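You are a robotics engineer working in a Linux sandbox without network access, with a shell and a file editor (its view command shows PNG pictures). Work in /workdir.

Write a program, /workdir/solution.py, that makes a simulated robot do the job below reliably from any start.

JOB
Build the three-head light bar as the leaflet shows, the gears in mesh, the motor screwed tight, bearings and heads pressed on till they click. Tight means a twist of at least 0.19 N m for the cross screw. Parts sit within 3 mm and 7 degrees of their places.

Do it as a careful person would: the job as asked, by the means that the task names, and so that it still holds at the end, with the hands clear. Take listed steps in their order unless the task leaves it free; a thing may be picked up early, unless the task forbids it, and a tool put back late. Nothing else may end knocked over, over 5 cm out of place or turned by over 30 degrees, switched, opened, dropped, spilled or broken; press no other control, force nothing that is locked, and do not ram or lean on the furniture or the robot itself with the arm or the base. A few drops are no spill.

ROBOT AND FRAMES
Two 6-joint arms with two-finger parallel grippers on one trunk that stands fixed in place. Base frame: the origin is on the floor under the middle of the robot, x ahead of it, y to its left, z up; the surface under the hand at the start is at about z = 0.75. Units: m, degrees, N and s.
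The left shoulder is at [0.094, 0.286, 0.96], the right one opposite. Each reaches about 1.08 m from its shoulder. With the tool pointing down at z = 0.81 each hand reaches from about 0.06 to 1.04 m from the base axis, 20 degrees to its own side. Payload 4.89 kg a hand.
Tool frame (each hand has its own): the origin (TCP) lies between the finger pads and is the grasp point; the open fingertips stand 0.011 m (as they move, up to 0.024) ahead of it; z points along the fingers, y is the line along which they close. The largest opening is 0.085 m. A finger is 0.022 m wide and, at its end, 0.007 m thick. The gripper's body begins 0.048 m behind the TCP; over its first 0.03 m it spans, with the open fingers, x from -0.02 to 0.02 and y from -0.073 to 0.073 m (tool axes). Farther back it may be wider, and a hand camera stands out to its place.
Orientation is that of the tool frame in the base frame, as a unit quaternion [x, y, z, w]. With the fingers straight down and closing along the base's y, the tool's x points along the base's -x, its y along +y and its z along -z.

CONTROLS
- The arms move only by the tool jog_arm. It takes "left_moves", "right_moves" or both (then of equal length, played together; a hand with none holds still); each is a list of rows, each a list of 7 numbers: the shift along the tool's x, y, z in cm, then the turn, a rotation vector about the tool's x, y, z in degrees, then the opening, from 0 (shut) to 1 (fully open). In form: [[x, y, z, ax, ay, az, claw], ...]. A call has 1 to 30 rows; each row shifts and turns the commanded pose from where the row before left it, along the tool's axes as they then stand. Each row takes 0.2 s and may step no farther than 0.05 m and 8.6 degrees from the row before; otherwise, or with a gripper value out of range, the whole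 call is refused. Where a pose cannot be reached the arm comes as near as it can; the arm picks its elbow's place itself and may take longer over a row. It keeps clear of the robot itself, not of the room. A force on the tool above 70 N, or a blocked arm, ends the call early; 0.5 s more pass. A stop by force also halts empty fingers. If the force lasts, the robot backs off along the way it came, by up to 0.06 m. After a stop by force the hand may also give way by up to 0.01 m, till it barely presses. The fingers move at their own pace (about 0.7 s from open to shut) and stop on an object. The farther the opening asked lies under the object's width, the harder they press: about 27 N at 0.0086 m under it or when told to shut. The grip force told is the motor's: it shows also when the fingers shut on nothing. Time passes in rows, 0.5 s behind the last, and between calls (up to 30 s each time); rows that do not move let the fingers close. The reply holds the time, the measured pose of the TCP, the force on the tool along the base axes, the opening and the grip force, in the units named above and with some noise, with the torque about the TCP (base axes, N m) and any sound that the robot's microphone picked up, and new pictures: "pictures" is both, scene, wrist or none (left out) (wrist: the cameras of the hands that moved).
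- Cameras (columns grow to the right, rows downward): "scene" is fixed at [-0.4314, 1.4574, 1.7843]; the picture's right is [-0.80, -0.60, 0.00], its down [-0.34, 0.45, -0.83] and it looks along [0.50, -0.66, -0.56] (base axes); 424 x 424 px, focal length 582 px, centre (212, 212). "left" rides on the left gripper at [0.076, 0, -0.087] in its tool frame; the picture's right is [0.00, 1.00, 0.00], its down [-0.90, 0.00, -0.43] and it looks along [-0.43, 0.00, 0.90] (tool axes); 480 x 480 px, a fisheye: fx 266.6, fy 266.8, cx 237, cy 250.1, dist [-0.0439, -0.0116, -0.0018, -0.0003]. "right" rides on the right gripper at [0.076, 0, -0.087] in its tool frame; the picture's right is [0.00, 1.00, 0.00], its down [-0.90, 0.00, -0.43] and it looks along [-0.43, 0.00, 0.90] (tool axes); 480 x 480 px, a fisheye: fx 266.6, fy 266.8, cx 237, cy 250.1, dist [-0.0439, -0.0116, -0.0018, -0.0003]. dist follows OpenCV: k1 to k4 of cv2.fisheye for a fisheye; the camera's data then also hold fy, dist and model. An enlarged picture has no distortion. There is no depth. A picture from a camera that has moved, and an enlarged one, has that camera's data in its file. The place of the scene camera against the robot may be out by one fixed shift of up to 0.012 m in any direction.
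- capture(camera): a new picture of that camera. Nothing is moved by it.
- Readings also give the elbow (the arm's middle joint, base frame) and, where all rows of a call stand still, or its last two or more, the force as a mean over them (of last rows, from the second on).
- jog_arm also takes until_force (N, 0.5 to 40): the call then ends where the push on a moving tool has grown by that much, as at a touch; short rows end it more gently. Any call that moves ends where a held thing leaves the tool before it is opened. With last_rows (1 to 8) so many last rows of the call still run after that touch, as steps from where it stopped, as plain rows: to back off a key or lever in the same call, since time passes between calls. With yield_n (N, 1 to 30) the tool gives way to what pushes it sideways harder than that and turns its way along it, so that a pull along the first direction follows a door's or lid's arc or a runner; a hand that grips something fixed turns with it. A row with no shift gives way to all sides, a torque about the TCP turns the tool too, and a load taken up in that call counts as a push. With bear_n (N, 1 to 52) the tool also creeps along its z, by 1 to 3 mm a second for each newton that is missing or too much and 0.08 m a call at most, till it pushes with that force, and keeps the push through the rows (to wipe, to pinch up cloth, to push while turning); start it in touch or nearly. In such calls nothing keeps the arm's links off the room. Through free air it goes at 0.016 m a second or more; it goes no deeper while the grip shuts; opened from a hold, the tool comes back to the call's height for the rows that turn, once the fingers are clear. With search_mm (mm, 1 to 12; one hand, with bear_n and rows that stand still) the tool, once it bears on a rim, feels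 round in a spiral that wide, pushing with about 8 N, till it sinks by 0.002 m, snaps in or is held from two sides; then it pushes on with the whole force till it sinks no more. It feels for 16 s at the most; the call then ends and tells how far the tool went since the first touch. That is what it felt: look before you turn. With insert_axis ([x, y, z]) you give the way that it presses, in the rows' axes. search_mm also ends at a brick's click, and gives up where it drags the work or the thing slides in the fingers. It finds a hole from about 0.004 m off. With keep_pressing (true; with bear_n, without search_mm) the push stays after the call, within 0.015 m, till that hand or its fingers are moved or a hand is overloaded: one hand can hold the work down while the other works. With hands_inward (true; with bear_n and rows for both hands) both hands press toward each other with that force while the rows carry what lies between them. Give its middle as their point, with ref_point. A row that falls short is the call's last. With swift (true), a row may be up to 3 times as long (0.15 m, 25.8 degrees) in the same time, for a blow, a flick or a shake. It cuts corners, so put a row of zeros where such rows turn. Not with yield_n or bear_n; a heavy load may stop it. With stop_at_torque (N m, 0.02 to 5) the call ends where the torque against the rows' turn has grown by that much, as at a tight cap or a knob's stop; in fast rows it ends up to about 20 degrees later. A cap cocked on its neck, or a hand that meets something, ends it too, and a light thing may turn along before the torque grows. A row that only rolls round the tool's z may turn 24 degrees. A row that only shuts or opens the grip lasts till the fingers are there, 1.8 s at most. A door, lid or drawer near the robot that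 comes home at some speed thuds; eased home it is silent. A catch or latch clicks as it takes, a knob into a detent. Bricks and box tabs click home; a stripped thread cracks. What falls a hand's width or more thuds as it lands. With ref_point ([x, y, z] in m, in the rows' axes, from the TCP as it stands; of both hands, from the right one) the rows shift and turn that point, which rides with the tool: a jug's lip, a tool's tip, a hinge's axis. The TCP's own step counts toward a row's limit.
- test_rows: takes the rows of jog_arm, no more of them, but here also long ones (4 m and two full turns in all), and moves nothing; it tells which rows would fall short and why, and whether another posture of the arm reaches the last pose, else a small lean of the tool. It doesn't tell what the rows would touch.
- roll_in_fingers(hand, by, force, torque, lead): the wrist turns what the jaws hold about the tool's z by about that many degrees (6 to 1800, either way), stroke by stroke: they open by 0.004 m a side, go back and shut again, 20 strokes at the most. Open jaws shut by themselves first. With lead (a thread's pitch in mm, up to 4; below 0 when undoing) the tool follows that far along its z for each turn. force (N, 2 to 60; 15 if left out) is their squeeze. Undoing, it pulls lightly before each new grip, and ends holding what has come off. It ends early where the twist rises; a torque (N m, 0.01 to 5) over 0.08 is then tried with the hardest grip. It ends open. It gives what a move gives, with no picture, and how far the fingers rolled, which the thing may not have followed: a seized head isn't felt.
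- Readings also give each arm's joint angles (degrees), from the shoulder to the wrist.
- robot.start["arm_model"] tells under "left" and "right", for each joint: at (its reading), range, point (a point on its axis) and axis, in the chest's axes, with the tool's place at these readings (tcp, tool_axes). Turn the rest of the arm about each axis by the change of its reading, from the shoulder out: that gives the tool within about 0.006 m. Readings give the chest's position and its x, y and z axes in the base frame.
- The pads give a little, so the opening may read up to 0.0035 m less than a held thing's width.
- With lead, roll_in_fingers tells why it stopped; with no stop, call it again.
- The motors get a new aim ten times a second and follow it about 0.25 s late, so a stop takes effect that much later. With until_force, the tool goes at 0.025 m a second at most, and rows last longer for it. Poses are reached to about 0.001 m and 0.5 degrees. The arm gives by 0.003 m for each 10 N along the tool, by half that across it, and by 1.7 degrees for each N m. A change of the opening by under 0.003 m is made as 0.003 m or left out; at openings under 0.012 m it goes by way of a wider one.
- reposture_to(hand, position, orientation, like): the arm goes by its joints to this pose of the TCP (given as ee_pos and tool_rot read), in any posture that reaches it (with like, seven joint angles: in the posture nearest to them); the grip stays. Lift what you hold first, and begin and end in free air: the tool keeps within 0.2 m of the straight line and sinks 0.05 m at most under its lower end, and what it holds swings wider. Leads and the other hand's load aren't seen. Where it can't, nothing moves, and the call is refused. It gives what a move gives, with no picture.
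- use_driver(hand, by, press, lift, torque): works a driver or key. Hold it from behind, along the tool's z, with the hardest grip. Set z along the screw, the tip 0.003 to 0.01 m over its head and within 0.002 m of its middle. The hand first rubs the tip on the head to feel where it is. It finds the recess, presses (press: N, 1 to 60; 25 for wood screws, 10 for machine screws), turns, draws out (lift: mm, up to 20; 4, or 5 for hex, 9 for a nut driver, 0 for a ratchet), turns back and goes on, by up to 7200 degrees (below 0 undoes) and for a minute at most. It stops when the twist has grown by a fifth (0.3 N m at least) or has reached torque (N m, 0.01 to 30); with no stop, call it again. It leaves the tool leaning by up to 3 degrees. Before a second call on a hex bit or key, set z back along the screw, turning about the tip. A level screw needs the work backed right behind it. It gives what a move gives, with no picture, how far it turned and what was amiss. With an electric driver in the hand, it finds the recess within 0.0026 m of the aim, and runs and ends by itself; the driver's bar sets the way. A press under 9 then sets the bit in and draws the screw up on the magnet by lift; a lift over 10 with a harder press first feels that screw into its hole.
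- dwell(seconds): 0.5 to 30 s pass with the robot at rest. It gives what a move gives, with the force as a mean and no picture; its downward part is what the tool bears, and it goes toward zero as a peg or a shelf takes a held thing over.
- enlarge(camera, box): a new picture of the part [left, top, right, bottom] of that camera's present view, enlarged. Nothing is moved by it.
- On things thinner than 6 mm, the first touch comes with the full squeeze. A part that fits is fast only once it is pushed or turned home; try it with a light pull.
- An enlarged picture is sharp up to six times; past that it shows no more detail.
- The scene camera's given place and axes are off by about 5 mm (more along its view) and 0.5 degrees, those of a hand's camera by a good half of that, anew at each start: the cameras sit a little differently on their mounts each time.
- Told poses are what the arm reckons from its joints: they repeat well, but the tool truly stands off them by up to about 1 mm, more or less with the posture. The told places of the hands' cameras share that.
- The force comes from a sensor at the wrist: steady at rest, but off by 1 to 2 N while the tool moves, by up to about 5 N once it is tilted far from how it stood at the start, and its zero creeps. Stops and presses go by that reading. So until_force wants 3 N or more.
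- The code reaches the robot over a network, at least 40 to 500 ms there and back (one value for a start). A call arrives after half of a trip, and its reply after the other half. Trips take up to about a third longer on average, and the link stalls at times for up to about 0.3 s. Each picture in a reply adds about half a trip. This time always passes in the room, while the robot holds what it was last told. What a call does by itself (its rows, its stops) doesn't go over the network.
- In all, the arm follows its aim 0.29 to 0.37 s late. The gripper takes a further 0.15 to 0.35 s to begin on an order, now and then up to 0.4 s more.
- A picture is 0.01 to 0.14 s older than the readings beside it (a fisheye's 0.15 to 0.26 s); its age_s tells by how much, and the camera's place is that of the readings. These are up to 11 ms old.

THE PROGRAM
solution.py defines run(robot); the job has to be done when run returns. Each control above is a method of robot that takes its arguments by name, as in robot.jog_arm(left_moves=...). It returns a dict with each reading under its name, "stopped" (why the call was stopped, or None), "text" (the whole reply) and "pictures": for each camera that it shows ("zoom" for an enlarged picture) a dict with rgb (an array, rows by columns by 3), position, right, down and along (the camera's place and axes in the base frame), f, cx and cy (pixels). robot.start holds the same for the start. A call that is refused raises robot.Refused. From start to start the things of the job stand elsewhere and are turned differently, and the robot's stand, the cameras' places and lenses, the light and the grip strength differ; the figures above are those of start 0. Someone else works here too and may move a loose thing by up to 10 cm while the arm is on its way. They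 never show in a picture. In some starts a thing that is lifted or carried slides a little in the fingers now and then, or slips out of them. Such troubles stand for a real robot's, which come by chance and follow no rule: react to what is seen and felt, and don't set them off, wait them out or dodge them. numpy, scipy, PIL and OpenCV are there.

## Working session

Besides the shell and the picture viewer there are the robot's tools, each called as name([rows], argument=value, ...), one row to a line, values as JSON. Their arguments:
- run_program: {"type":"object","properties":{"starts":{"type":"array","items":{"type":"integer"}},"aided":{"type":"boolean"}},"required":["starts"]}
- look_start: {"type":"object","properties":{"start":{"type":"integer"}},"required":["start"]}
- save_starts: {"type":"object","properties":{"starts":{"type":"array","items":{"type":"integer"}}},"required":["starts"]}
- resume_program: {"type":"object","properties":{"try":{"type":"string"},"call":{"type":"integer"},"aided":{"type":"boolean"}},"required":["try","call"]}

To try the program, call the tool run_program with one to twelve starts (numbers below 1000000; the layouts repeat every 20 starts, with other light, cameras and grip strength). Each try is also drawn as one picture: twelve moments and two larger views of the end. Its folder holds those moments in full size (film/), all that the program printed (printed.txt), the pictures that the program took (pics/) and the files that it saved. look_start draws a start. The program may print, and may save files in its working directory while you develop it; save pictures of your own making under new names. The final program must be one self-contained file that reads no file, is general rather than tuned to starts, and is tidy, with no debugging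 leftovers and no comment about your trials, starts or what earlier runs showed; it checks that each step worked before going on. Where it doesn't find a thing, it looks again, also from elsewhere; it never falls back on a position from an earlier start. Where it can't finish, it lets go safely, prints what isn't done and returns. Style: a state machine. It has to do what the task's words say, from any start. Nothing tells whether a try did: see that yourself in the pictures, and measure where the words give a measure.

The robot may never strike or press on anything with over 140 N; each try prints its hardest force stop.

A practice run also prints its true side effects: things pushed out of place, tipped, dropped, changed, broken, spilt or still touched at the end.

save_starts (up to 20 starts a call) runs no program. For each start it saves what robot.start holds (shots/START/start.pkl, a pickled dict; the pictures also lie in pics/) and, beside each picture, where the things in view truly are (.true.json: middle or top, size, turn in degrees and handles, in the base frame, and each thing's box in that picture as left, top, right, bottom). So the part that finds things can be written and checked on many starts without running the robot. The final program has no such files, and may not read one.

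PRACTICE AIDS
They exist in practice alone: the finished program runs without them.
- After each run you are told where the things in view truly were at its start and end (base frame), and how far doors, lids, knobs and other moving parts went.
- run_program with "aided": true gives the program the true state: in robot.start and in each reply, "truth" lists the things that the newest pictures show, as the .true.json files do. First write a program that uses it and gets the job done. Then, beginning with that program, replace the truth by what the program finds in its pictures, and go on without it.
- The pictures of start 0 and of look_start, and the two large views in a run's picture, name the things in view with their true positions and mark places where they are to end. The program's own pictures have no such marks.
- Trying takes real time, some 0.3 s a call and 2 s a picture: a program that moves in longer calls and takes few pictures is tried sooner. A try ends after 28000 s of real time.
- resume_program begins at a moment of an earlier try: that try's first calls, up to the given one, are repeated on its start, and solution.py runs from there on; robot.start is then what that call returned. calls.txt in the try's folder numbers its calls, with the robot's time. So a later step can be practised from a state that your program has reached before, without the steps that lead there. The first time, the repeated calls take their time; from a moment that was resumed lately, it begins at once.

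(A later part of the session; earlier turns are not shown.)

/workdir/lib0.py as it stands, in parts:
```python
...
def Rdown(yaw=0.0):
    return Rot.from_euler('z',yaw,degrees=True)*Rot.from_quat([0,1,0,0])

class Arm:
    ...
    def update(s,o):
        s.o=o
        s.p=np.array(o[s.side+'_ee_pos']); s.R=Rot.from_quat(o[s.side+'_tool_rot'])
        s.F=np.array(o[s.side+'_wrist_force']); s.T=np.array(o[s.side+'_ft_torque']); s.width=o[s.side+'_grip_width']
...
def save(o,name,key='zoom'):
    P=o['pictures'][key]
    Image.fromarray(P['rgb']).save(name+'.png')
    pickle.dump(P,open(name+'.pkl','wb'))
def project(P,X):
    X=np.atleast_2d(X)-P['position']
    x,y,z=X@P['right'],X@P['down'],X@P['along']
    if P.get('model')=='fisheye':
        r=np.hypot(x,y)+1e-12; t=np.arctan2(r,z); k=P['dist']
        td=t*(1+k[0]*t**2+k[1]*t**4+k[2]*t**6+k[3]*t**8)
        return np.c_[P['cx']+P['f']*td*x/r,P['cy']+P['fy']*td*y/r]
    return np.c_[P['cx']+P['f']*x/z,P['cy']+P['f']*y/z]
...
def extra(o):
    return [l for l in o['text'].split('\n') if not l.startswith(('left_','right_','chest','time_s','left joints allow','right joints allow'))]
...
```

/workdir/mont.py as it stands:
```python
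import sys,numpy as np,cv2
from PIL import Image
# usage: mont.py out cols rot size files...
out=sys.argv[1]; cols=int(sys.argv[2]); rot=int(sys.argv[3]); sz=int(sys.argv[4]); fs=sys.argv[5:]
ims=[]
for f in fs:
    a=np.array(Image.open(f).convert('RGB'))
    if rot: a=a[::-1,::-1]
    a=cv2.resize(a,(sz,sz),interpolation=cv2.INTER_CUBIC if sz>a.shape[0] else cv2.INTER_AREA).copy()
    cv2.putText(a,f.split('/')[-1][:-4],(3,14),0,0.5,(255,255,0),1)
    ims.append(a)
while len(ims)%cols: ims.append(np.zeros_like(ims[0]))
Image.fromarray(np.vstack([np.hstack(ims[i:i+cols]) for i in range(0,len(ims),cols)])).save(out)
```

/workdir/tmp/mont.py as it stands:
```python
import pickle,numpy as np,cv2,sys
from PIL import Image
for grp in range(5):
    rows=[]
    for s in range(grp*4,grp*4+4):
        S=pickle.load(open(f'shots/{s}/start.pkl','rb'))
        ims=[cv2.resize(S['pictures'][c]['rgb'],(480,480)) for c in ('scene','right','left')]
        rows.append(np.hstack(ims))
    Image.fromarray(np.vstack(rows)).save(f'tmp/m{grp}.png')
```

View /workdir/tmp/a.png

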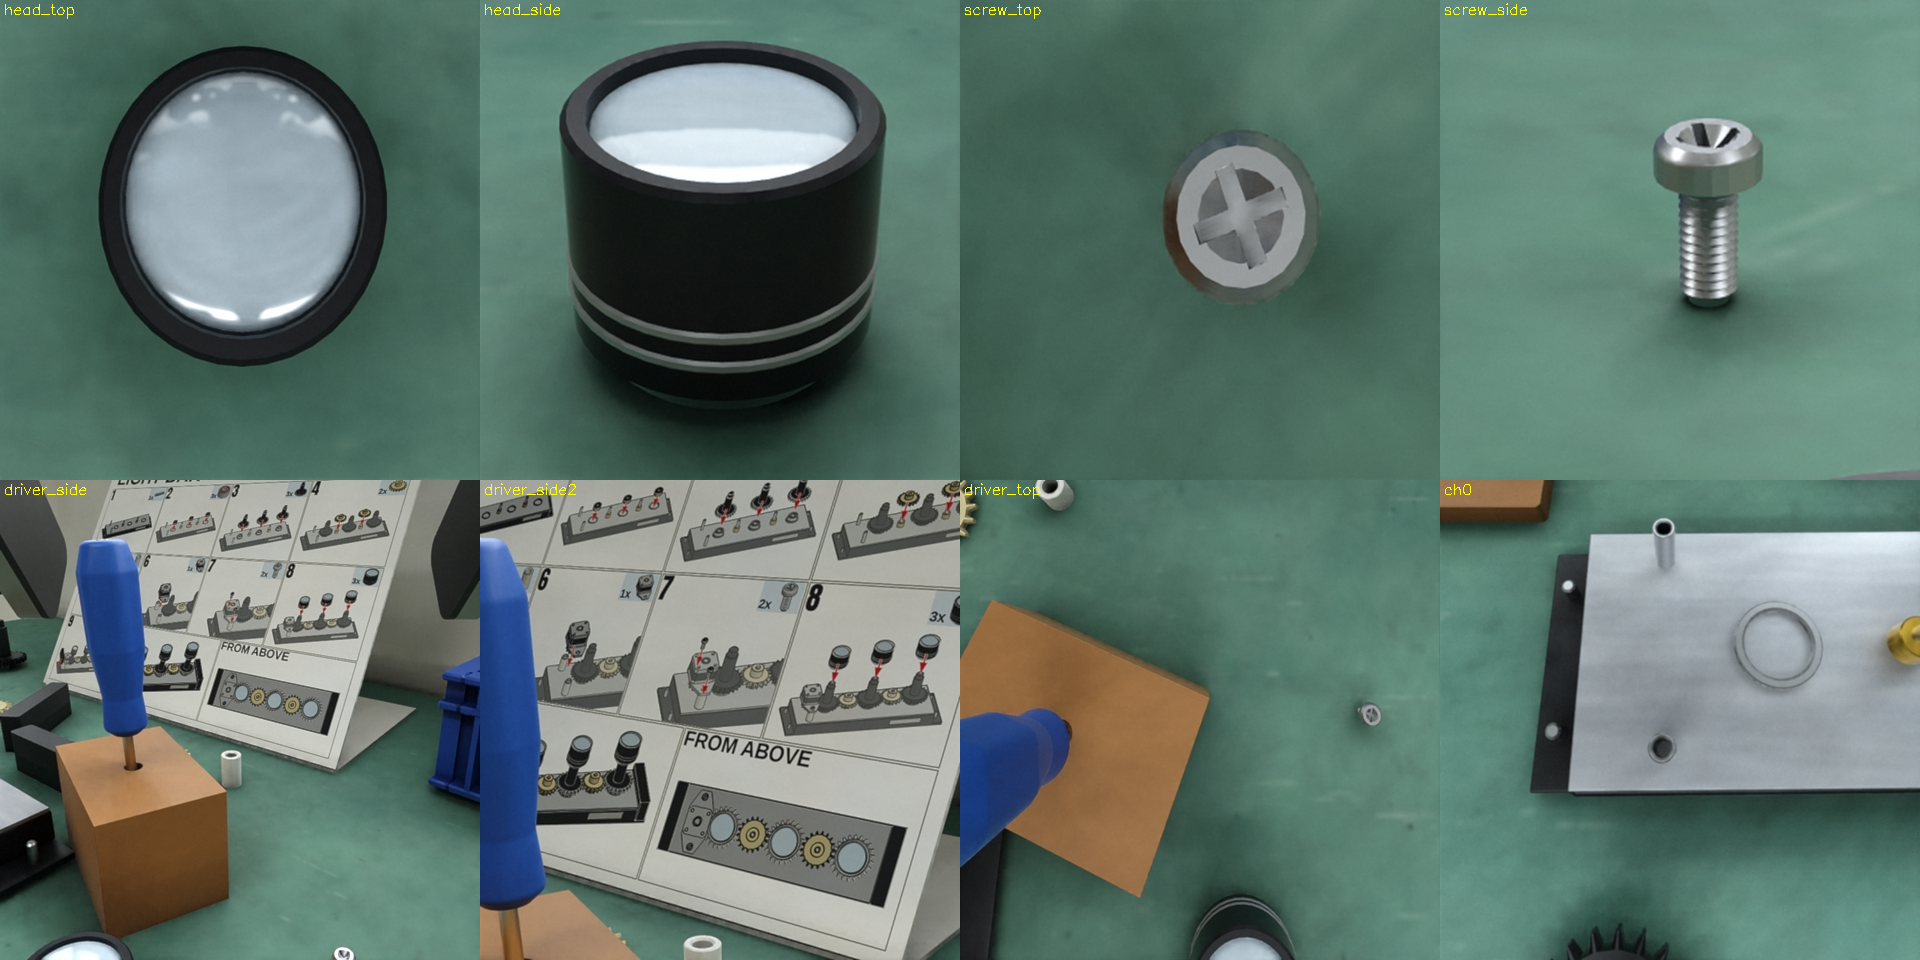

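View /workdir/runs/005_start0/film.png

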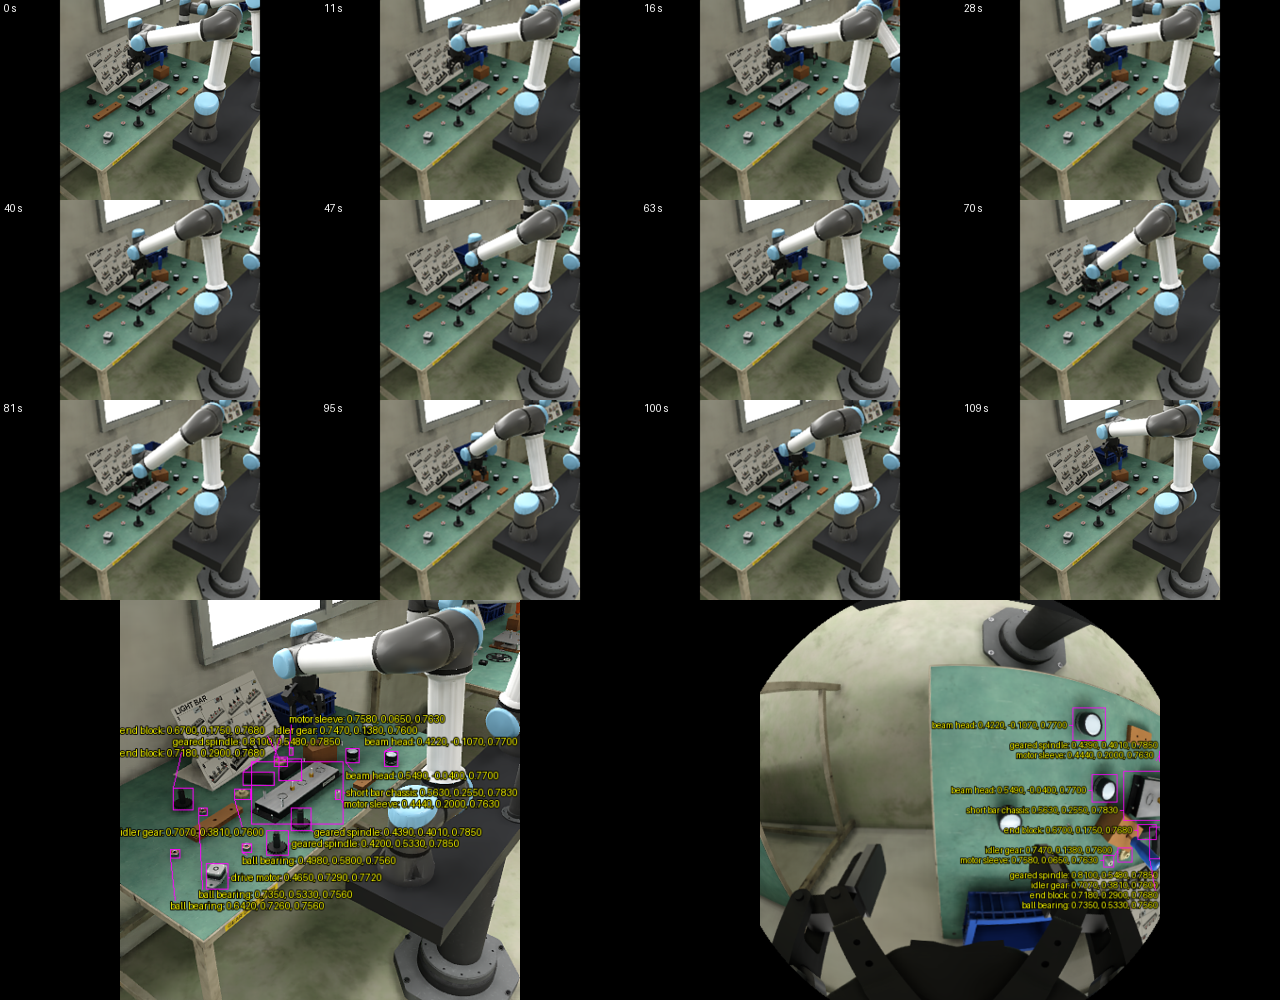

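```bash
cd /workdir
cat > tmp/t1.py <<'E'
import sys; sys.path.insert(0,'.')
from lib0 import *
xs=np.arange(0.0,1.3,0.004); ys=np.arange(-0.9,1.1,0.004)
G=np.stack(np.meshgrid(xs,ys,indexing='ij'),-1).reshape(-1,2); G=np.c_[G,np.full(len(G),0.75)]
outs=[]
for s in range(20):
    S=pickle.load(open(f'shots/{s}/start.pkl','rb'))
    m=np.zeros((len(xs),len(ys)),bool); cols=[]
    for c in ('left','right'):
        P=S['pictures'][c]; im=cv2.GaussianBlur(P['rgb'].astype(np.float32),(0,0),1)+1
        r,g,b=im[...,0],im[...,1],im[...,2]
        gm=(g>1.22*r)&(g>1.03*b)&(g>45)
        cols.append(np.median(im[gm],0).round())
        uv=project(P,G).reshape(len(xs),len(ys),2).astype(np.float32)
        m|=cv2.remap(gm.astype(np.uint8),uv[...,0],uv[...,1],0)>0
    m=cv2.morphologyEx(m.astype(np.uint8),cv2.MORPH_OPEN,np.ones((5,5)))
    n,l,st,_=cv2.connectedComponentsWithStats(m); k=1+st[1:,4].argmax()
    pts=G[(l==k).ravel(),:2]
    rc=cv2.minAreaRect(pts.astype(np.float32))
    print(s,cols,pts.min(0).round(2),pts.max(0).round(2),np.round(rc[0],3),np.round(rc[1],3),round(rc[2],1),P['f'],P['cx'],P['cy'],P['dist'])
    outs.append(m*255)
Image.fromarray(np.vstack([np.hstack(outs[i:i+4]) for i in range(0,20,4)])).resize((1000,812)).save('tmp/a.png')
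E
python3 tmp/t1.py
```

```text
0 [array([ 83., 123., 109.], dtype=float32), array([ 94., 135., 120.], dtype=float32)] [ 0.34 -0.4 ] [1.08 0.9 ] [0.707 0.25 ] [1.29  0.734] 89.7 266.6 237.0 250.1 [-0.0439 -0.0116 -0.0018 -0.0003]
1 [array([ 82., 117.,  98.], dtype=float32), array([ 97., 135., 114.], dtype=float32)] [ 0.24 -0.54] [0.97 0.73] [0.605 0.094] [1.278 0.73 ] 89.8 266.6 237.0 250.1 [-0.0439 -0.0116 -0.0018 -0.0003]
2 [array([69., 97., 80.], dtype=float32), array([ 79., 112.,  94.], dtype=float32)] [ 0.34 -0.59] [1.08 0.69] [0.71  0.052] [0.732 1.28 ] 0.0 266.6 237.0 250.1 [-0.0439 -0.0116 -0.0018 -0.0003]
3 [array([ 72., 107.,  92.], dtype=float32), array([ 76., 115., 102.], dtype=float32)] [ 0.39 -0.6 ] [1.13 0.69] [0.762 0.042] [0.74  1.292] -0.0 266.6 237.0 250.1 [-0.0439 -0.0116 -0.0018 -0.0003]
4 [array([ 73., 106.,  94.], dtype=float32), array([ 74., 108.,  95.], dtype=float32)] [ 0.34 -0.45] [1.08 0.84] [0.71  0.198] [1.292 0.74 ] 90.0 266.6 237.0 250.1 [-0.0439 -0.0116 -0.0018 -0.0003]
5 [array([ 69., 102.,  86.], dtype=float32), array([ 85., 122., 104.], dtype=float32)] [ 0.29 -0.55] [1.03 0.74] [0.658 0.096] [1.288 0.74 ] 90.0 266.6 237.0 250.1 [-0.0439 -0.0116 -0.0018 -0.0003]
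6 [array([ 91., 128., 113.], dtype=float32), array([ 81., 115.,  97.], dtype=float32)] [ 0.39 -0.59] [1.11 0.69] [0.752 0.048] [1.28 0.72] 90.0 266.6 237.0 250.1 [-0.0439 -0.0116 -0.0018 -0.0003]
7 [array([109., 154., 136.], dtype=float32), array([ 72., 100.,  84.], dtype=float32)] [ 0.34 -0.39] [1.08 0.9 ] [0.708 0.253] [1.285 0.742] 89.7 266.6 237.0 250.1 [-0.0439 -0.0116 -0.0018 -0.0003]
8 [array([112., 153., 132.], dtype=float32), array([ 88., 125., 106.], dtype=float32)] [ 0.39 -0.4 ] [1.12 0.89] [0.756 0.242] [1.292 0.729] 89.6 266.6 237.0 250.1 [-0.0439 -0.0116 -0.0018 -0.0003]
9 [array([64., 92., 77.], dtype=float32), array([ 91., 131., 112.], dtype=float32)] [ 0.28 -0.55] [1.02 0.74] [0.657 0.098] [0.739 1.293] 0.3 266.6 237.0 250.1 [-0.0439 -0.0116 -0.0018 -0.0003]
10 [array([67., 98., 83.], dtype=float32), array([69., 98., 82.], dtype=float32)] [ 0.29 -0.49] [1.04 0.8 ] [0.662 0.154] [1.284 0.748] 90.0 266.6 237.0 250.1 [-0.0439 -0.0116 -0.0018 -0.0003]
11 [array([ 85., 122., 104.], dtype=float32), array([ 83., 125., 113.], dtype=float32)] [ 0.34 -0.59] [1.08 0.7 ] [0.708 0.052] [0.736 1.288] 0.0 266.6 237.0 250.1 [-0.0439 -0.0116 -0.0018 -0.0003]
12 [array([ 75., 102.,  85.], dtype=float32), array([ 87., 130., 113.], dtype=float32)] [ 0.39 -0.45] [1.13 0.84] [0.762 0.196] [1.288 0.74 ] 90.0 266.6 237.0 250.1 [-0.0439 -0.0116 -0.0018 -0.0003]
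13 [array([61., 97., 83.], dtype=float32), array([ 78., 111.,  95.], dtype=float32)] [ 0.28 -0.5 ] [1.03 0.81] [0.656 0.153] [1.311 0.745] 89.3 266.6 237.0 250.1 [-0.0439 -0.0116 -0.0018 -0.0003]
14 [array([ 86., 121., 104.], dtype=float32), array([ 83., 117., 101.], dtype=float32)] [ 0.34 -0.45] [1.08 0.85] [0.71  0.202] [0.74 1.3 ] -0.0 266.6 237.0 250.1 [-0.0439 -0.0116 -0.0018 -0.0003]
15 [array([ 85., 118.,  97.], dtype=float32), array([ 88., 125., 109.], dtype=float32)] [ 0.2  -0.59] [0.92 0.68] [0.562 0.044] [1.272 0.724] 90.0 266.6 237.0 250.1 [-0.0439 -0.0116 -0.0018 -0.0003]
16 [array([ 71., 101.,  85.], dtype=float32), array([ 78., 118., 104.], dtype=float32)] [ 0.24 -0.5 ] [0.98 0.79] [0.608 0.144] [1.288 0.736] 90.0 266.6 237.0 250.1 [-0.0439 -0.0116 -0.0018 -0.0003]
17 [array([ 74., 107.,  91.], dtype=float32), array([ 70., 100.,  84.], dtype=float32)] [ 0.24 -0.45] [0.98 0.84] [0.6   0.197] [1.291 0.738] 89.2 266.6 237.0 250.1 [-0.0439 -0.0116 -0.0018 -0.0003]
18 [array([ 71., 103.,  88.], dtype=float32), array([ 84., 117.,  98.], dtype=float32)] [ 0.29 -0.49] [1.02 0.79] [0.658 0.15 ] [0.732 1.276] 0.0 266.6 237.0 250.1 [-0.0439 -0.0116 -0.0018 -0.0003]
19 [array([ 68., 102.,  87.], dtype=float32), array([ 93., 128., 106.], dtype=float32)] [ 0.34 -0.6 ] [1.08 0.69] [0.708 0.048] [1.288 0.744] 90.0 266.6 237.0 250.1 [-0.0439 -0.0116 -0.0018 -0.0003]
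```

```bash
cd /workdir; cat > exp1.py <<'E'
def run(robot):
    L=Arm(robot,'left'); R=Arm(robot,'right')
    xs=np.arange(0.0,1.3,0.004); ys=np.arange(-0.9,1.1,0.004)
    G=np.stack(np.meshgrid(xs,ys,indexing='ij'),-1).reshape(-1,2); G=np.c_[G,np.full(len(G),0.75)]
    m=np.zeros((len(xs),len(ys)),bool)
    for c in ('left','right'):
        P=robot.start['pictures'][c]; im=cv2.GaussianBlur(P['rgb'].astype(np.float32),(0,0),1)+1
        r,g,b=im[...,0],im[...,1],im[...,2]
        gm=(g>1.22*r)&(g>1.03*b)&(g>45)
        uv=project(P,G).reshape(len(xs),len(ys),2).astype(np.float32)
        m|=cv2.remap(gm.astype(np.uint8),uv[...,0],uv[...,1],0)>0
    m=cv2.morphologyEx(m.astype(np.uint8),cv2.MORPH_OPEN,np.ones((5,5)))
    n,l,st,_=cv2.connectedComponentsWithStats(m); k=1+st[1:,4].argmax()
    pts=G[(l==k).ravel(),:2]; x0=pts[:,0].min(); yc=(pts[:,1].min()+pts[:,1].max())/2
    out=[]
    for j,dy in enumerate((0.1,0.3,0.5)):
        for dx in (0.06,0.24,0.42)[::(-1)**j]:
            rows={}
            for A,y,by in ((L,yc+dy,0.42),(R,yc+dy-0.6,-0.42)):
                p=np.array([x0+dx+0.076,y]); b=np.array([0.06,by]); d=np.linalg.norm(p-b)
                p=b+(p-b)*np.clip(d,0.3,0.83)/d
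                rows[A.side+'_moves']=A.rows(np.r_[p,1.0],Rdown(0),1,0.045)
            n=max(map(len,rows.values()))+3
            for v in rows.values(): v+=[[0,0,0,0,0,0,1]]*(n-len(v))
            o=robot.jog_arm(**rows,pictures='wrist'); L.update(o); R.update(o)
            if o['stopped'] or extra(o): print(o['stopped'],extra(o))
            for c in ('left','right'):
                P=dict(o['pictures'][c]); P['side']=c; P['tp']=o[c+'_ee_pos']; P['tq']=o[c+'_tool_rot']; P['q']=o[c+'_joint angles']; out.append(P)
    pickle.dump(out,open('survey.pkl','wb'))
E
cat lib0.py exp1.py > solution.py
```

```text
(no output)
```

run_program(starts=[0,1,2,3,4,5,6,7,8,9], aided=true)

```text
start 0: the program ran to its end; ended at 22 s after 9 calls; force stops 0; side effects: none; picture: runs/006_start0/film.png
truly, at the start (base frame, m): short bar chassis middle [0.563, 0.255, 0.783], turned -89.0 degrees; geared spindle middle [0.81, 0.548, 0.785], turned 124.0 degrees; geared spindle middle [0.439, 0.401, 0.785], turned 64.0 degrees; geared spindle middle [0.42, 0.533, 0.785], turned -135.0 degrees; idler gear middle [0.707, 0.381, 0.76], turned -46.0 degrees; motor sleeve middle [0.444, 0.2, 0.763], turned 49.0 degrees; end block middle [0.718, 0.29, 0.768], turned -57.0 degrees; idler gear middle [0.747, 0.138, 0.76], turned -29.0 degrees; motor sleeve middle [0.758, 0.065, 0.763], turned -44.0 degrees; end block middle [0.67, 0.175, 0.768], turned 2.0 degrees; drive motor middle [0.465, 0.729, 0.772], turned -157.0 degrees; ball bearing middle [0.498, 0.58, 0.756], turned -11.0 degrees; beam head middle [0.422, -0.107, 0.77], turned 120.0 degrees; ball bearing middle [0.735, 0.533, 0.756], turned -36.0 degrees; beam head middle [0.549, -0.04, 0.77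], turned -2.0 degrees; ball bearing middle [0.642, 0.726, 0.756], turned -75.0 degrees
truly, at the end (base frame, m): short bar chassis middle [0.563, 0.255, 0.783], turned -89.0 degrees; geared spindle middle [0.81, 0.548, 0.785], turned 124.0 degrees; geared spindle middle [0.439, 0.401, 0.785], turned 64.0 degrees; geared spindle middle [0.42, 0.533, 0.785], turned -135.0 degrees; idler gear middle [0.707, 0.381, 0.76], turned -46.0 degrees; motor sleeve middle [0.444, 0.2, 0.763], turned 49.0 degrees; end block middle [0.718, 0.29, 0.768], turned -57.0 degrees; idler gear middle [0.747, 0.138, 0.76], turned -29.0 degrees; motor sleeve middle [0.758, 0.065, 0.763], turned -44.0 degrees; end block middle [0.67, 0.175, 0.768], turned 2.0 degrees; drive motor middle [0.465, 0.729, 0.772], turned -157.0 degrees; ball bearing middle [0.498, 0.58, 0.756], turned -11.0 degrees; beam head middle [0.422, -0.107, 0.77], turned 120.0 degrees; ball bearing middle [0.735, 0.533, 0.756], turned -36.0 degrees; beam head middle [0.549, -0.04, 0.77], turned -2.0 degrees; ball bearing middle [0.642, 0.726, 0.756], turned -75.0 degrees

start 1: the program ran to its end; ended at 26 s after 9 calls; force stops 0; side effects: none; picture: runs/006_start1/film.png
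truly, at the start (base frame, m): short bar chassis middle [0.445, 0.1, 0.783], turned -90.0 degrees; geared spindle middle [0.534, 0.497, 0.791], turned -98.0 degrees; geared spindle middle [0.524, 0.426, 0.791], turned -73.0 degrees; geared spindle middle [0.74, 0.409, 0.785], turned 68.0 degrees; idler gear middle [0.289, 0.144, 0.76], turned 30.0 degrees; motor sleeve middle [0.539, 0.012, 0.763], turned 73.0 degrees; end block middle [0.524, 0.181, 0.768], turned 4.0 degrees; idler gear middle [0.307, 0.026, 0.76], turned 34.0 degrees; motor sleeve middle [0.366, -0.234, 0.763], turned 19.0 degrees; end block middle [0.619, 0.189, 0.768], turned 155.0 degrees; drive motor middle [0.292, 0.293, 0.772], turned 36.0 degrees; ball bearing middle [0.628, 0.363, 0.756], turned 80.0 degrees; beam head middle [0.468, -0.146, 0.77], turned 99.0 degrees; ball bearing middle [0.312, 0.539, 0.756], turned -112.0 degrees; beam head middle [0.393, -0.361, 0.77], turned -147.0 degrees; ball bearing middle [0.296, 0.413, 0.756], turned -148.0 degrees
truly, at the end (base frame, m): short bar chassis middle [0.445, 0.1, 0.783], turned -90.0 degrees; geared spindle middle [0.534, 0.497, 0.791], turned -98.0 degrees; geared spindle middle [0.524, 0.426, 0.791], turned -73.0 degrees; geared spindle middle [0.74, 0.409, 0.785], turned 68.0 degrees; idler gear middle [0.289, 0.144, 0.76], turned 30.0 degrees; motor sleeve middle [0.539, 0.012, 0.763], turned 73.0 degrees; end block middle [0.524, 0.181, 0.768], turned 4.0 degrees; idler gear middle [0.307, 0.026, 0.76], turned 34.0 degrees; motor sleeve middle [0.366, -0.234, 0.763], turned 19.0 degrees; end block middle [0.619, 0.189, 0.768], turned 155.0 degrees; drive motor middle [0.292, 0.293, 0.772], turned 36.0 degrees; ball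 bearing middle [0.628, 0.363, 0.756], turned 80.0 degrees; beam head middle [0.468, -0.146, 0.77], turned 99.0 degrees; ball bearing middle [0.312, 0.539, 0.756], turned -112.0 degrees; beam head middle [0.393, -0.361, 0.77], turned -147.0 degrees; ball bearing middle [0.296, 0.413, 0.756], turned -148.0 degrees

start 2: the program ran to its end; ended at 22 s after 9 calls; force stops 0; side effects: none; picture: runs/006_start2/film.png
truly, at the start (base frame, m): short bar chassis middle [0.545, 0.05, 0.783], turned -90.0 degrees; geared spindle middle [0.637, 0.541, 0.785], turned -17.0 degrees; geared spindle middle [0.709, 0.165, 0.785], turned -109.0 degrees; geared spindle middle [0.66, 0.278, 0.791], turned -40.0 degrees; idler gear middle [0.383, 0.291, 0.76], turned -158.0 degrees; motor sleeve middle [0.426, -0.271, 0.763], turned 174.0 degrees; end block middle [0.723, 0.046, 0.768], turned 95.0 degrees; idler gear middle [0.391, 0.106, 0.76], turned -62.0 degrees; motor sleeve middle [0.421, -0.212, 0.763], turned 148.0 degrees; end block middle [0.729, -0.045, 0.768], turned 161.0 degrees; drive motor middle [0.443, 0.391, 0.772], turned 86.0 degrees; ball bearing middle [0.737, 0.344, 0.756], turned 168.0 degrees; beam head middle [0.534, -0.214, 0.77], turned -125.0 degrees; ball bearing middle [0.461, 0.294, 0.756], turned -149.0 degrees; beam head middle [0.39, -0.462, 0.77], turned -151.0 degrees; ball bearing middle [0.446, 0.233, 0.756], turned -2.0 degrees
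truly, at the end (base frame, m): short bar chassis middle [0.545, 0.05, 0.783], turned -90.0 degrees; geared spindle middle [0.637, 0.541, 0.785], turned -17.0 degrees; geared spindle middle [0.709, 0.165, 0.785], turned -109.0 degrees; geared spindle middle [0.66, 0.278, 0.791], turned -40.0 degrees; idler gear middle [0.383, 0.291, 0.76], turned -158.0 degrees; motor sleeve middle [0.426, -0.271, 0.763], turned 174.0 degrees; end block middle [0.723, 0.046, 0.768], turned 95.0 degrees; idler gear middle [0.391, 0.106, 0.76], turned -62.0 degrees; motor sleeve middle [0.421, -0.212, 0.763], turned 148.0 degrees; end block middle [0.729, -0.045, 0.768], turned 161.0 degrees; drive motor middle [0.443, 0.391, 0.772], turned 86.0 degrees; ball bearing middle [0.737, 0.344, 0.756], turned 168.0 degrees; beam head middle [0.534, -0.214, 0.77], turned -125.0 degrees; ball bearing middle [0.461, 0.294, 0.756], turned -149.0 degrees; beam head middle [0.39, -0.462, 0.77], turned -151.0 degrees; ball bearing middle [0.446, 0.233, 0.756], turned -2.0 degrees

start 3: the program ran to its end; ended at 25 s after 9 calls; force stops 0; side effects: none; picture: runs/006_start3/film.png
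truly, at the start (base frame, m): short bar chassis middle [0.595, 0.01, 0.783], turned -89.0 degrees; geared spindle middle [0.785, 0.356, 0.785], turned 163.0 degrees; geared spindle middle [0.53, 0.519, 0.785], turned -3.0 degrees; geared spindle middle [0.67, 0.318, 0.791], turned -45.0 degrees; idler gear middle [0.54, 0.329, 0.76], turned 6.0 degrees; motor sleeve middle [0.479, 0.22, 0.763], turned 17.0 degrees; end block middle [0.753, -0.006, 0.768], turned -105.0 degrees; idler gear middle [0.404, 0.041, 0.76], turned 84.0 degrees; motor sleeve middle [0.424, 0.176, 0.763], turned 132.0 degrees; end block middle [0.729, -0.096, 0.768], turned 56.0 degrees; drive motor middle [0.752, 0.129, 0.772], turned -43.0 degrees; ball bearing middle [0.722, 0.05, 0.756], turned -172.0 degrees; beam head middle [0.492, 0.044, 0.77], turned -112.0 degrees; ball bearing middle [0.597, 0.404, 0.756], turned -131.0 degrees; beam head middle [0.65, -0.486, 0.77], turned 109.0 degrees; ball bearing middle [0.473, 0.408, 0.756], turned 73.0 degrees
truly, at the end (base frame, m): short bar chassis middle [0.595, 0.01, 0.783], turned -89.0 degrees; geared spindle middle [0.785, 0.356, 0.785], turned 163.0 degrees; geared spindle middle [0.53, 0.519, 0.785], turned -3.0 degrees; geared spindle middle [0.67, 0.318, 0.791], turned -45.0 degrees; idler gear middle [0.54, 0.329, 0.76], turned 6.0 degrees; motor sleeve middle [0.479, 0.22, 0.763], turned 17.0 degrees; end block middle [0.753, -0.006, 0.768], turned -105.0 degrees; idler gear middle [0.404, 0.041, 0.76], turned 84.0 degrees; motor sleeve middle [0.424, 0.176, 0.763], turned 132.0 degrees; end block middle [0.729, -0.096, 0.768], turned 56.0 degrees; drive motor middle [0.752, 0.129, 0.772], turned -43.0 degrees; ball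 bearing middle [0.722, 0.05, 0.756], turned -172.0 degrees; beam head middle [0.492, 0.044, 0.77], turned -112.0 degrees; ball bearing middle [0.597, 0.404, 0.756], turned -131.0 degrees; beam head middle [0.65, -0.486, 0.77], turned 109.0 degrees; beam head middle [0.53, -0.31, 0.77], turned 156.0 degrees

start 4: the program ran to its end; ended at 27 s after 9 calls; force stops 0; side effects: none; picture: runs/006_start4/film.png
truly, at the start (base frame, m): short bar chassis middle [0.555, 0.183, 0.783], turned -89.0 degrees; geared spindle middle [0.376, 0.502, 0.785], turned -78.0 degrees; geared spindle middle [0.735, 0.672, 0.785], turned -2.0 degrees; geared spindle middle [0.822, 0.512, 0.785], turned -12.0 degrees; idler gear middle [0.423, 0.35, 0.76], turned 169.0 degrees; motor sleeve middle [0.659, 0.199, 0.763], turned 126.0 degrees; end block middle [0.71, 0.272, 0.768], turned -85.0 degrees; idler gear middle [0.366, 0.268, 0.76], turned -166.0 degrees; motor sleeve middle [0.364, 0.065, 0.763], turned 19.0 degrees; end block middle [0.734, 0.129, 0.768], turned 33.0 degrees; drive motor middle [0.485, 0.537, 0.772], turned -64.0 degrees; ball bearing middle [0.718, 0.354, 0.756], turned 104.0 degrees; beam head middle [0.444, 0.225, 0.77], turned 176.0 degrees; ball bearing middle [0.731, 0.483, 0.756], turned -62.0 degrees; beam head middle [0.507, -0.278, 0.77], turned -115.0 degrees; ball bearing middle [0.45, 0.415, 0.756], turned -50.0 degrees
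truly, at the end (base frame, m): short bar chassis middle [0.555, 0.183, 0.783], turned -89.0 degrees; geared spindle middle [0.376, 0.502, 0.785], turned -78.0 degrees; geared spindle middle [0.735, 0.672, 0.785], turned -2.0 degrees; geared spindle middle [0.822, 0.512, 0.785], turned -12.0 degrees; idler gear middle [0.423, 0.35, 0.76], turned 169.0 degrees; motor sleeve middle [0.659, 0.199, 0.763], turned 126.0 degrees; end block middle [0.71, 0.272, 0.768], turned -85.0 degrees; idler gear middle [0.366, 0.268, 0.76], turned -166.0 degrees; motor sleeve middle [0.364, 0.065, 0.763], turned 19.0 degrees; end block middle [0.734, 0.129, 0.768], turned 33.0 degrees; drive motor middle [0.485, 0.537, 0.772], turned -64.0 degrees; ball bearing middle [0.718, 0.354, 0.756], turned 104.0 degrees; beam head middle [0.444, 0.225, 0.77], turned 176.0 degrees; ball bearing middle [0.731, 0.483, 0.756], turned -62.0 degrees; beam head middle [0.507, -0.278, 0.77], turned -115.0 degrees; ball bearing middle [0.45, 0.415, 0.756], turned -50.0 degrees

start 5: the program ran to its end; ended at 22 s after 9 calls; force stops 0; side effects: none; picture: runs/006_start5/film.png
truly, at the start (base frame, m): short bar chassis middle [0.484, 0.097, 0.783], turned -88.0 degrees; geared spindle middle [0.515, 0.379, 0.785], turned 112.0 degrees; geared spindle middle [0.377, 0.487, 0.785], turned 5.0 degrees; geared spindle middle [0.491, 0.504, 0.785], turned 26.0 degrees; idler gear middle [0.357, 0.268, 0.76], turned 22.0 degrees; motor sleeve middle [0.578, 0.054, 0.763], turned -115.0 degrees; end block middle [0.683, 0.195, 0.768], turned 69.0 degrees; idler gear middle [0.369, 0.158, 0.76], turned -78.0 degrees; motor sleeve middle [0.319, -0.023, 0.763], turned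 97.0 degrees; end block middle [0.372, 0.053, 0.768], turned -8.0 degrees; drive motor middle [0.398, 0.387, 0.772], turned -2.0 degrees; ball bearing middle [0.694, 0.335, 0.756], turned 48.0 degrees; beam head middle [0.366, -0.19, 0.77], turned 14.0 degrees; ball bearing middle [0.59, -0.001, 0.756], turned -117.0 degrees; beam head middle [0.607, -0.319, 0.77], turned -52.0 degrees; ball bearing middle [0.702, 0.443, 0.756], turned 111.0 degrees
truly, at the end (base frame, m): short bar chassis middle [0.484, 0.097, 0.783], turned -88.0 degrees; geared spindle middle [0.515, 0.379, 0.785], turned 112.0 degrees; geared spindle middle [0.377, 0.487, 0.785], turned 5.0 degrees; geared spindle middle [0.491, 0.504, 0.785], turned 26.0 degrees; idler gear middle [0.357, 0.268, 0.76], turned 22.0 degrees; motor sleeve middle [0.578, 0.054, 0.763], turned -115.0 degrees; end block middle [0.683, 0.195, 0.768], turned 69.0 degrees; idler gear middle [0.369, 0.158, 0.76], turned -78.0 degrees; motor sleeve middle [0.319, -0.023, 0.763], turned 97.0 degrees; end block middle [0.372, 0.053, 0.768], turned -8.0 degrees; drive motor middle [0.398, 0.387, 0.772], turned -2.0 degrees; ball bearing middle [0.694, 0.335, 0.756], turned 48.0 degrees; beam head middle [0.366, -0.19, 0.77], turned 14.0 degrees; ball bearing middle [0.59, -0.001, 0.756], turned -117.0 degrees; beam head middle [0.607, -0.319, 0.77], turned -52.0 degrees; ball bearing middle [0.702, 0.443, 0.756], turned 111.0 degrees

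start 6: the program ran to its end; ended at 21 s after 9 calls; force stops 0; side effects: none; picture: runs/006_start6/film.png
truly, at the start (base frame, m): short bar chassis middle [0.595, 0.05, 0.783], turned -90.0 degrees; geared spindle middle [0.855, 0.333, 0.785], turned 157.0 degrees; geared spindle middle [0.624, 0.486, 0.785], turned 90.0 degrees; geared spindle middle [0.776, 0.159, 0.785], turned -27.0 degrees; idler gear middle [0.444, 0.244, 0.76], turned -65.0 degrees; motor sleeve middle [0.498, -0.044, 0.763], turned 77.0 degrees; end block middle [0.799, -0.022, 0.768], turned -24.0 degrees; idler gear middle [0.485, 0.333, 0.76], turned -97.0 degrees; motor sleeve middle [0.634, -0.188, 0.763], turned 33.0 degrees; end block middle [0.703, -0.073, 0.768], turned -16.0 degrees; drive motor middle [0.557, 0.339, 0.772], turned 4.0 degrees; ball bearing middle [0.428, -0.05, 0.756], turned -51.0 degrees; beam head middle [0.453, -0.232, 0.77], turned -158.0 degrees; ball bearing middle [0.513, 0.431, 0.756], turned 30.0 degrees; beam head middle [0.537, -0.447, 0.77], turned -83.0 degrees; ball bearing middle [0.616, 0.299, 0.756], turned 64.0 degrees
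truly, at the end (base frame, m): short bar chassis middle [0.595, 0.05, 0.783], turned -90.0 degrees; geared spindle middle [0.855, 0.333, 0.785], turned 157.0 degrees; geared spindle middle [0.624, 0.486, 0.785], turned 90.0 degrees; geared spindle middle [0.776, 0.159, 0.785], turned -27.0 degrees; idler gear middle [0.444, 0.244, 0.76], turned -65.0 degrees; motor sleeve middle [0.498, -0.044, 0.763], turned 77.0 degrees; end block middle [0.799, -0.022, 0.768], turned -24.0 degrees; idler gear middle [0.485, 0.333, 0.76], turned -97.0 degrees; motor sleeve middle [0.634, -0.188, 0.763], turned 33.0 degrees; end block middle [0.703, -0.073, 0.768], turned -16.0 degrees; drive motor middle [0.557, 0.339, 0.772], turned 4.0 degrees; beam head middle [0.453, -0.232, 0.77], turned -158.0 degrees; ball bearing middle [0.513, 0.431, 0.756], turned 30.0 degrees; beam head middle [0.537, -0.447, 0.77], turned -83.0 degrees; ball bearing middle [0.616, 0.299, 0.756], turned 64.0 degrees; beam head middle [0.541, -0.287, 0.77], turned 71.0 degrees

start 7: the program ran to its end; ended at 25 s after 9 calls; force stops 0; side effects: none; picture: runs/006_start7/film.png
truly, at the start (base frame, m): short bar chassis middle [0.532, 0.307, 0.783], turned 87.0 degrees; geared spindle middle [0.66, 0.622, 0.791], turned -90.0 degrees; geared spindle middle [0.53, 0.723, 0.785], turned -137.0 degrees; geared spindle middle [0.741, 0.473, 0.785], turned 14.0 degrees; idler gear middle [0.412, 0.367, 0.76], turned -126.0 degrees; motor sleeve middle [0.377, 0.451, 0.763], turned -14.0 degrees; end block middle [0.73, 0.342, 0.768], turned 91.0 degrees; idler gear middle [0.365, 0.185, 0.76], turned 16.0 degrees; motor sleeve middle [0.767, 0.257, 0.763], turned 108.0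 degrees; end block middle [0.56, 0.052, 0.768], turned 58.0 degrees; drive motor middle [0.432, 0.616, 0.772], turned -22.0 degrees; ball bearing middle [0.423, 0.485, 0.756], turned 169.0 degrees; beam head middle [0.698, 0.191, 0.77], turned -146.0 degrees; ball bearing middle [0.703, 0.256, 0.756], turned -158.0 degrees; beam head middle [0.63, -0.183, 0.77], turned 49.0 degrees; ball bearing middle [0.574, 0.617, 0.756], turned -27.0 degrees
truly, at the end (base frame, m): short bar chassis middle [0.532, 0.307, 0.783], turned 87.0 degrees; geared spindle middle [0.66, 0.622, 0.791], turned -90.0 degrees; geared spindle middle [0.53, 0.723, 0.785], turned -137.0 degrees; geared spindle middle [0.741, 0.473, 0.785], turned 14.0 degrees; idler gear middle [0.412, 0.367, 0.76], turned -126.0 degrees; motor sleeve middle [0.377, 0.451, 0.763], turned -14.0 degrees; end block middle [0.73, 0.342, 0.768], turned 91.0 degrees; idler gear middle [0.365, 0.185, 0.76], turned 16.0 degrees; motor sleeve middle [0.767, 0.257, 0.763], turned 108.0 degrees; end block middle [0.56, 0.052, 0.768], turned 58.0 degrees; ball bearing middle [0.423, 0.485, 0.756], turned 169.0 degrees; beam head middle [0.698, 0.191, 0.77], turned -146.0 degrees; ball bearing middle [0.703, 0.256, 0.756], turned -158.0 degrees; beam head middle [0.63, -0.183, 0.77], turned 49.0 degrees; ball bearing middle [0.574, 0.617, 0.756], turned -27.0 degrees; beam head middle [0.458, -0.086, 0.77], turned -173.0 degrees

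start 8: the program ran to its end; ended at 21 s after 9 calls; force stops 0; side effects: none; picture: runs/006_start8/film.png
truly, at the start (base frame, m): short bar chassis middle [0.595, 0.25, 0.783], turned -90.0 degrees; geared spindle middle [0.754, 0.346, 0.785], turned 53.0 degrees; geared spindle middle [0.565, 0.695, 0.785], turned -97.0 degrees; geared spindle middle [0.804, 0.559, 0.785], turned 5.0 degrees; idler gear middle [0.623, 0.6, 0.76], turned 137.0 degrees; motor sleeve middle [0.644, 0.477, 0.763], turned 28.0 degrees; end block middle [0.787, 0.091, 0.768], turned -32.0 degrees; idler gear middle [0.481, 0.343, 0.76], turned 1.0 degrees; motor sleeve middle [0.505, 0.252, 0.763], turned -7.0 degrees; end block middle [0.448, 0.195, 0.768], turned 72.0 degrees; drive motor middle [0.522, 0.507, 0.772], turned -17.0 degrees; ball bearing middle [0.429, 0.582, 0.756], turned -120.0 degrees; beam head middle [0.505, -0.111, 0.77], turned -85.0 degrees; ball bearing middle [0.715, 0.194, 0.756], turned 173.0 degrees; beam head middle [0.554, -0.002, 0.77], turned 73.0 degrees; ball bearing middle [0.705, 0.705, 0.756], turned 160.0 degrees
truly, at the end (base frame, m): short bar chassis middle [0.595, 0.25, 0.783], turned -90.0 degrees; geared spindle middle [0.754, 0.346, 0.785], turned 53.0 degrees; geared spindle middle [0.565, 0.695, 0.785], turned -97.0 degrees; geared spindle middle [0.804, 0.559, 0.785], turned 5.0 degrees; idler gear middle [0.623, 0.6, 0.76], turned 137.0 degrees; motor sleeve middle [0.644, 0.477, 0.763], turned 28.0 degrees; end block middle [0.787, 0.091, 0.768], turned -32.0 degrees; idler gear middle [0.481, 0.343, 0.76], turned 1.0 degrees; motor sleeve middle [0.505, 0.252, 0.763], turned -7.0 degrees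; end block middle [0.448, 0.195, 0.768], turned 72.0 degrees; drive motor middle [0.522, 0.507, 0.772], turned -17.0 degrees; ball bearing middle [0.429, 0.582, 0.756], turned -120.0 degrees; beam head middle [0.505, -0.111, 0.77], turned -85.0 degrees; ball bearing middle [0.715, 0.194, 0.756], turned 173.0 degrees; beam head middle [0.554, -0.002, 0.77], turned 73.0 degrees; ball bearing middle [0.705, 0.705, 0.756], turned 160.0 degrees

start 9: the program ran to its end; ended at 23 s after 9 calls; force stops 0; side effects: none; picture: runs/006_start9/film.png
truly, at the start (base frame, m): short bar chassis middle [0.495, 0.138, 0.783], turned -90.0 degrees; geared spindle middle [0.383, 0.584, 0.785], turned 92.0 degrees; geared spindle middle [0.753, 0.405, 0.785], turned -3.0 degrees; geared spindle middle [0.654, 0.24, 0.785], turned -169.0 degrees; idler gear middle [0.347, 0.056, 0.76], turned 57.0 degrees; motor sleeve middle [0.611, 0.064, 0.763], turned -98.0 degrees; end block middle [0.414, -0.034, 0.768], turned 178.0 degrees; idler gear middle [0.372, 0.238, 0.76], turned 33.0 degrees; motor sleeve middle [0.635, 0.168, 0.763], turned 71.0 degrees; end block middle [0.682, 0.013, 0.768], turned 162.0 degrees; drive motor middle [0.359, 0.457, 0.772], turned -145.0 degrees; ball bearing middle [0.754, 0.488, 0.756], turned -121.0 degrees; beam head middle [0.517, -0.095, 0.77], turned 3.0 degrees; ball bearing middle [0.708, 0.565, 0.756], turned -30.0 degrees; beam head middle [0.512, -0.263, 0.77], turned -167.0 degrees; ball bearing middle [0.441, 0.381, 0.756], turned -73.0 degrees
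truly, at the end (base frame, m): short bar chassis middle [0.495, 0.138, 0.783], turned -90.0 degrees; geared spindle middle [0.383, 0.584, 0.785], turned 92.0 degrees; geared spindle middle [0.753, 0.405, 0.785], turned -3.0 degrees; geared spindle middle [0.654, 0.24, 0.785], turned -169.0 degrees; idler gear middle [0.347, 0.056, 0.76], turned 57.0 degrees; motor sleeve middle [0.611, 0.064, 0.763], turned -98.0 degrees; idler gear middle [0.372, 0.238, 0.76], turned 33.0 degrees; motor sleeve middle [0.635, 0.168, 0.763], turned 71.0 degrees; end block middle [0.682, 0.013, 0.768], turned 162.0 degrees; drive motor middle [0.359, 0.457, 0.772], turned -145.0 degrees; ball bearing middle [0.754, 0.488, 0.756], turned -121.0 degrees; beam head middle [0.517, -0.095, 0.77], turned 3.0 degrees; ball bearing middle [0.708, 0.565, 0.756], turned -30.0 degrees; beam head middle [0.512, -0.263, 0.77], turned -167.0 degrees; ball bearing middle [0.441, 0.381, 0.756], turned -73.0 degrees; beam head middle [0.414, -0.21, 0.77], turned -24.0 degrees
```

```bash
ls /workdir/runs; ls -la /workdir/runs/*start9
```

```text
002_start0
003_start0
004_start0
005_start0
006_start0
006_start1
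006_start2
006_start3
006_start4
006_start5
006_start6
006_start7
006_start8
006_start9
total 13120
drwxr-xr-x  4 agent agent     4096 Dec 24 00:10 .
drwxr-xr-x 16 agent agent     4096 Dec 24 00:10 ..
-rw-r--r--  1 agent agent      150 Jan  1  1970 calls.txt
drwxr-xr-x  2 agent agent     4096 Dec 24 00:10 film
-rw-r--r--  1 agent agent   946527 Jan  1  1970 film.png
drwxr-xr-x  2 agent agent     4096 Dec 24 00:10 pics
-rw-r--r--  1 agent agent        0 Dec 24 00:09 printed.txt
-rw-r--r--  1 agent agent     5511 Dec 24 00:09 solution.py
-rw-r--r--  1 agent agent 12452750 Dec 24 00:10 survey.pkl
```

```bash
cd /workdir; stat -c '%n %y' runs/006_start*/survey.pkl runs/006_start*/solution.py | cut -c1-60; df -h . | tail -1
cd runs/005_start0;  python3 ../../mont.py ../../tmp/a.png 4 0 400 ch{0..10}.png
```

```text
runs/006_start0/survey.pkl 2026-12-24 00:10:29.750682177 +00
runs/006_start1/survey.pkl 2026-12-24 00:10:38.302682489 +00
runs/006_start2/survey.pkl 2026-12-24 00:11:28.634684329 +00
runs/006_start3/survey.pkl 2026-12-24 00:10:37.526682461 +00
runs/006_start4/survey.pkl 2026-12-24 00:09:45.334680553 +00
runs/006_start5/survey.pkl 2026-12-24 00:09:44.466680521 +00
runs/006_start6/survey.pkl 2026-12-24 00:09:38.634680308 +00
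runs/006_start7/survey.pkl 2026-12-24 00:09:41.110680399 +00
runs/006_start8/survey.pkl 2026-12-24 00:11:21.438684066 +00
runs/006_start9/survey.pkl 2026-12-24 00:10:32.458682275 +00
runs/006_start0/solution.py 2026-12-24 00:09:41.234556543 +0
runs/006_start1/solution.py 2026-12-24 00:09:45.297657851 +0
runs/006_start2/solution.py 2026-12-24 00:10:42.637060633 +0
runs/006_start3/solution.py 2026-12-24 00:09:46.659069360 +0
runs/006_start4/solution.py 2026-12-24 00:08:47.260225650 +0
runs/006_start5/solution.py 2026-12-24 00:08:48.504084386 +0
runs/006_start6/solution.py 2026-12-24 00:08:47.345455855 +0
runs/006_start7/solution.py 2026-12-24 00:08:45.654115606 +0
runs/006_start8/solution.py 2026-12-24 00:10:36.155808039 +0
runs/006_start9/solution.py 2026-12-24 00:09:44.584758633 +0
/dev/vda        252G  1.7G   80G   3% /
```

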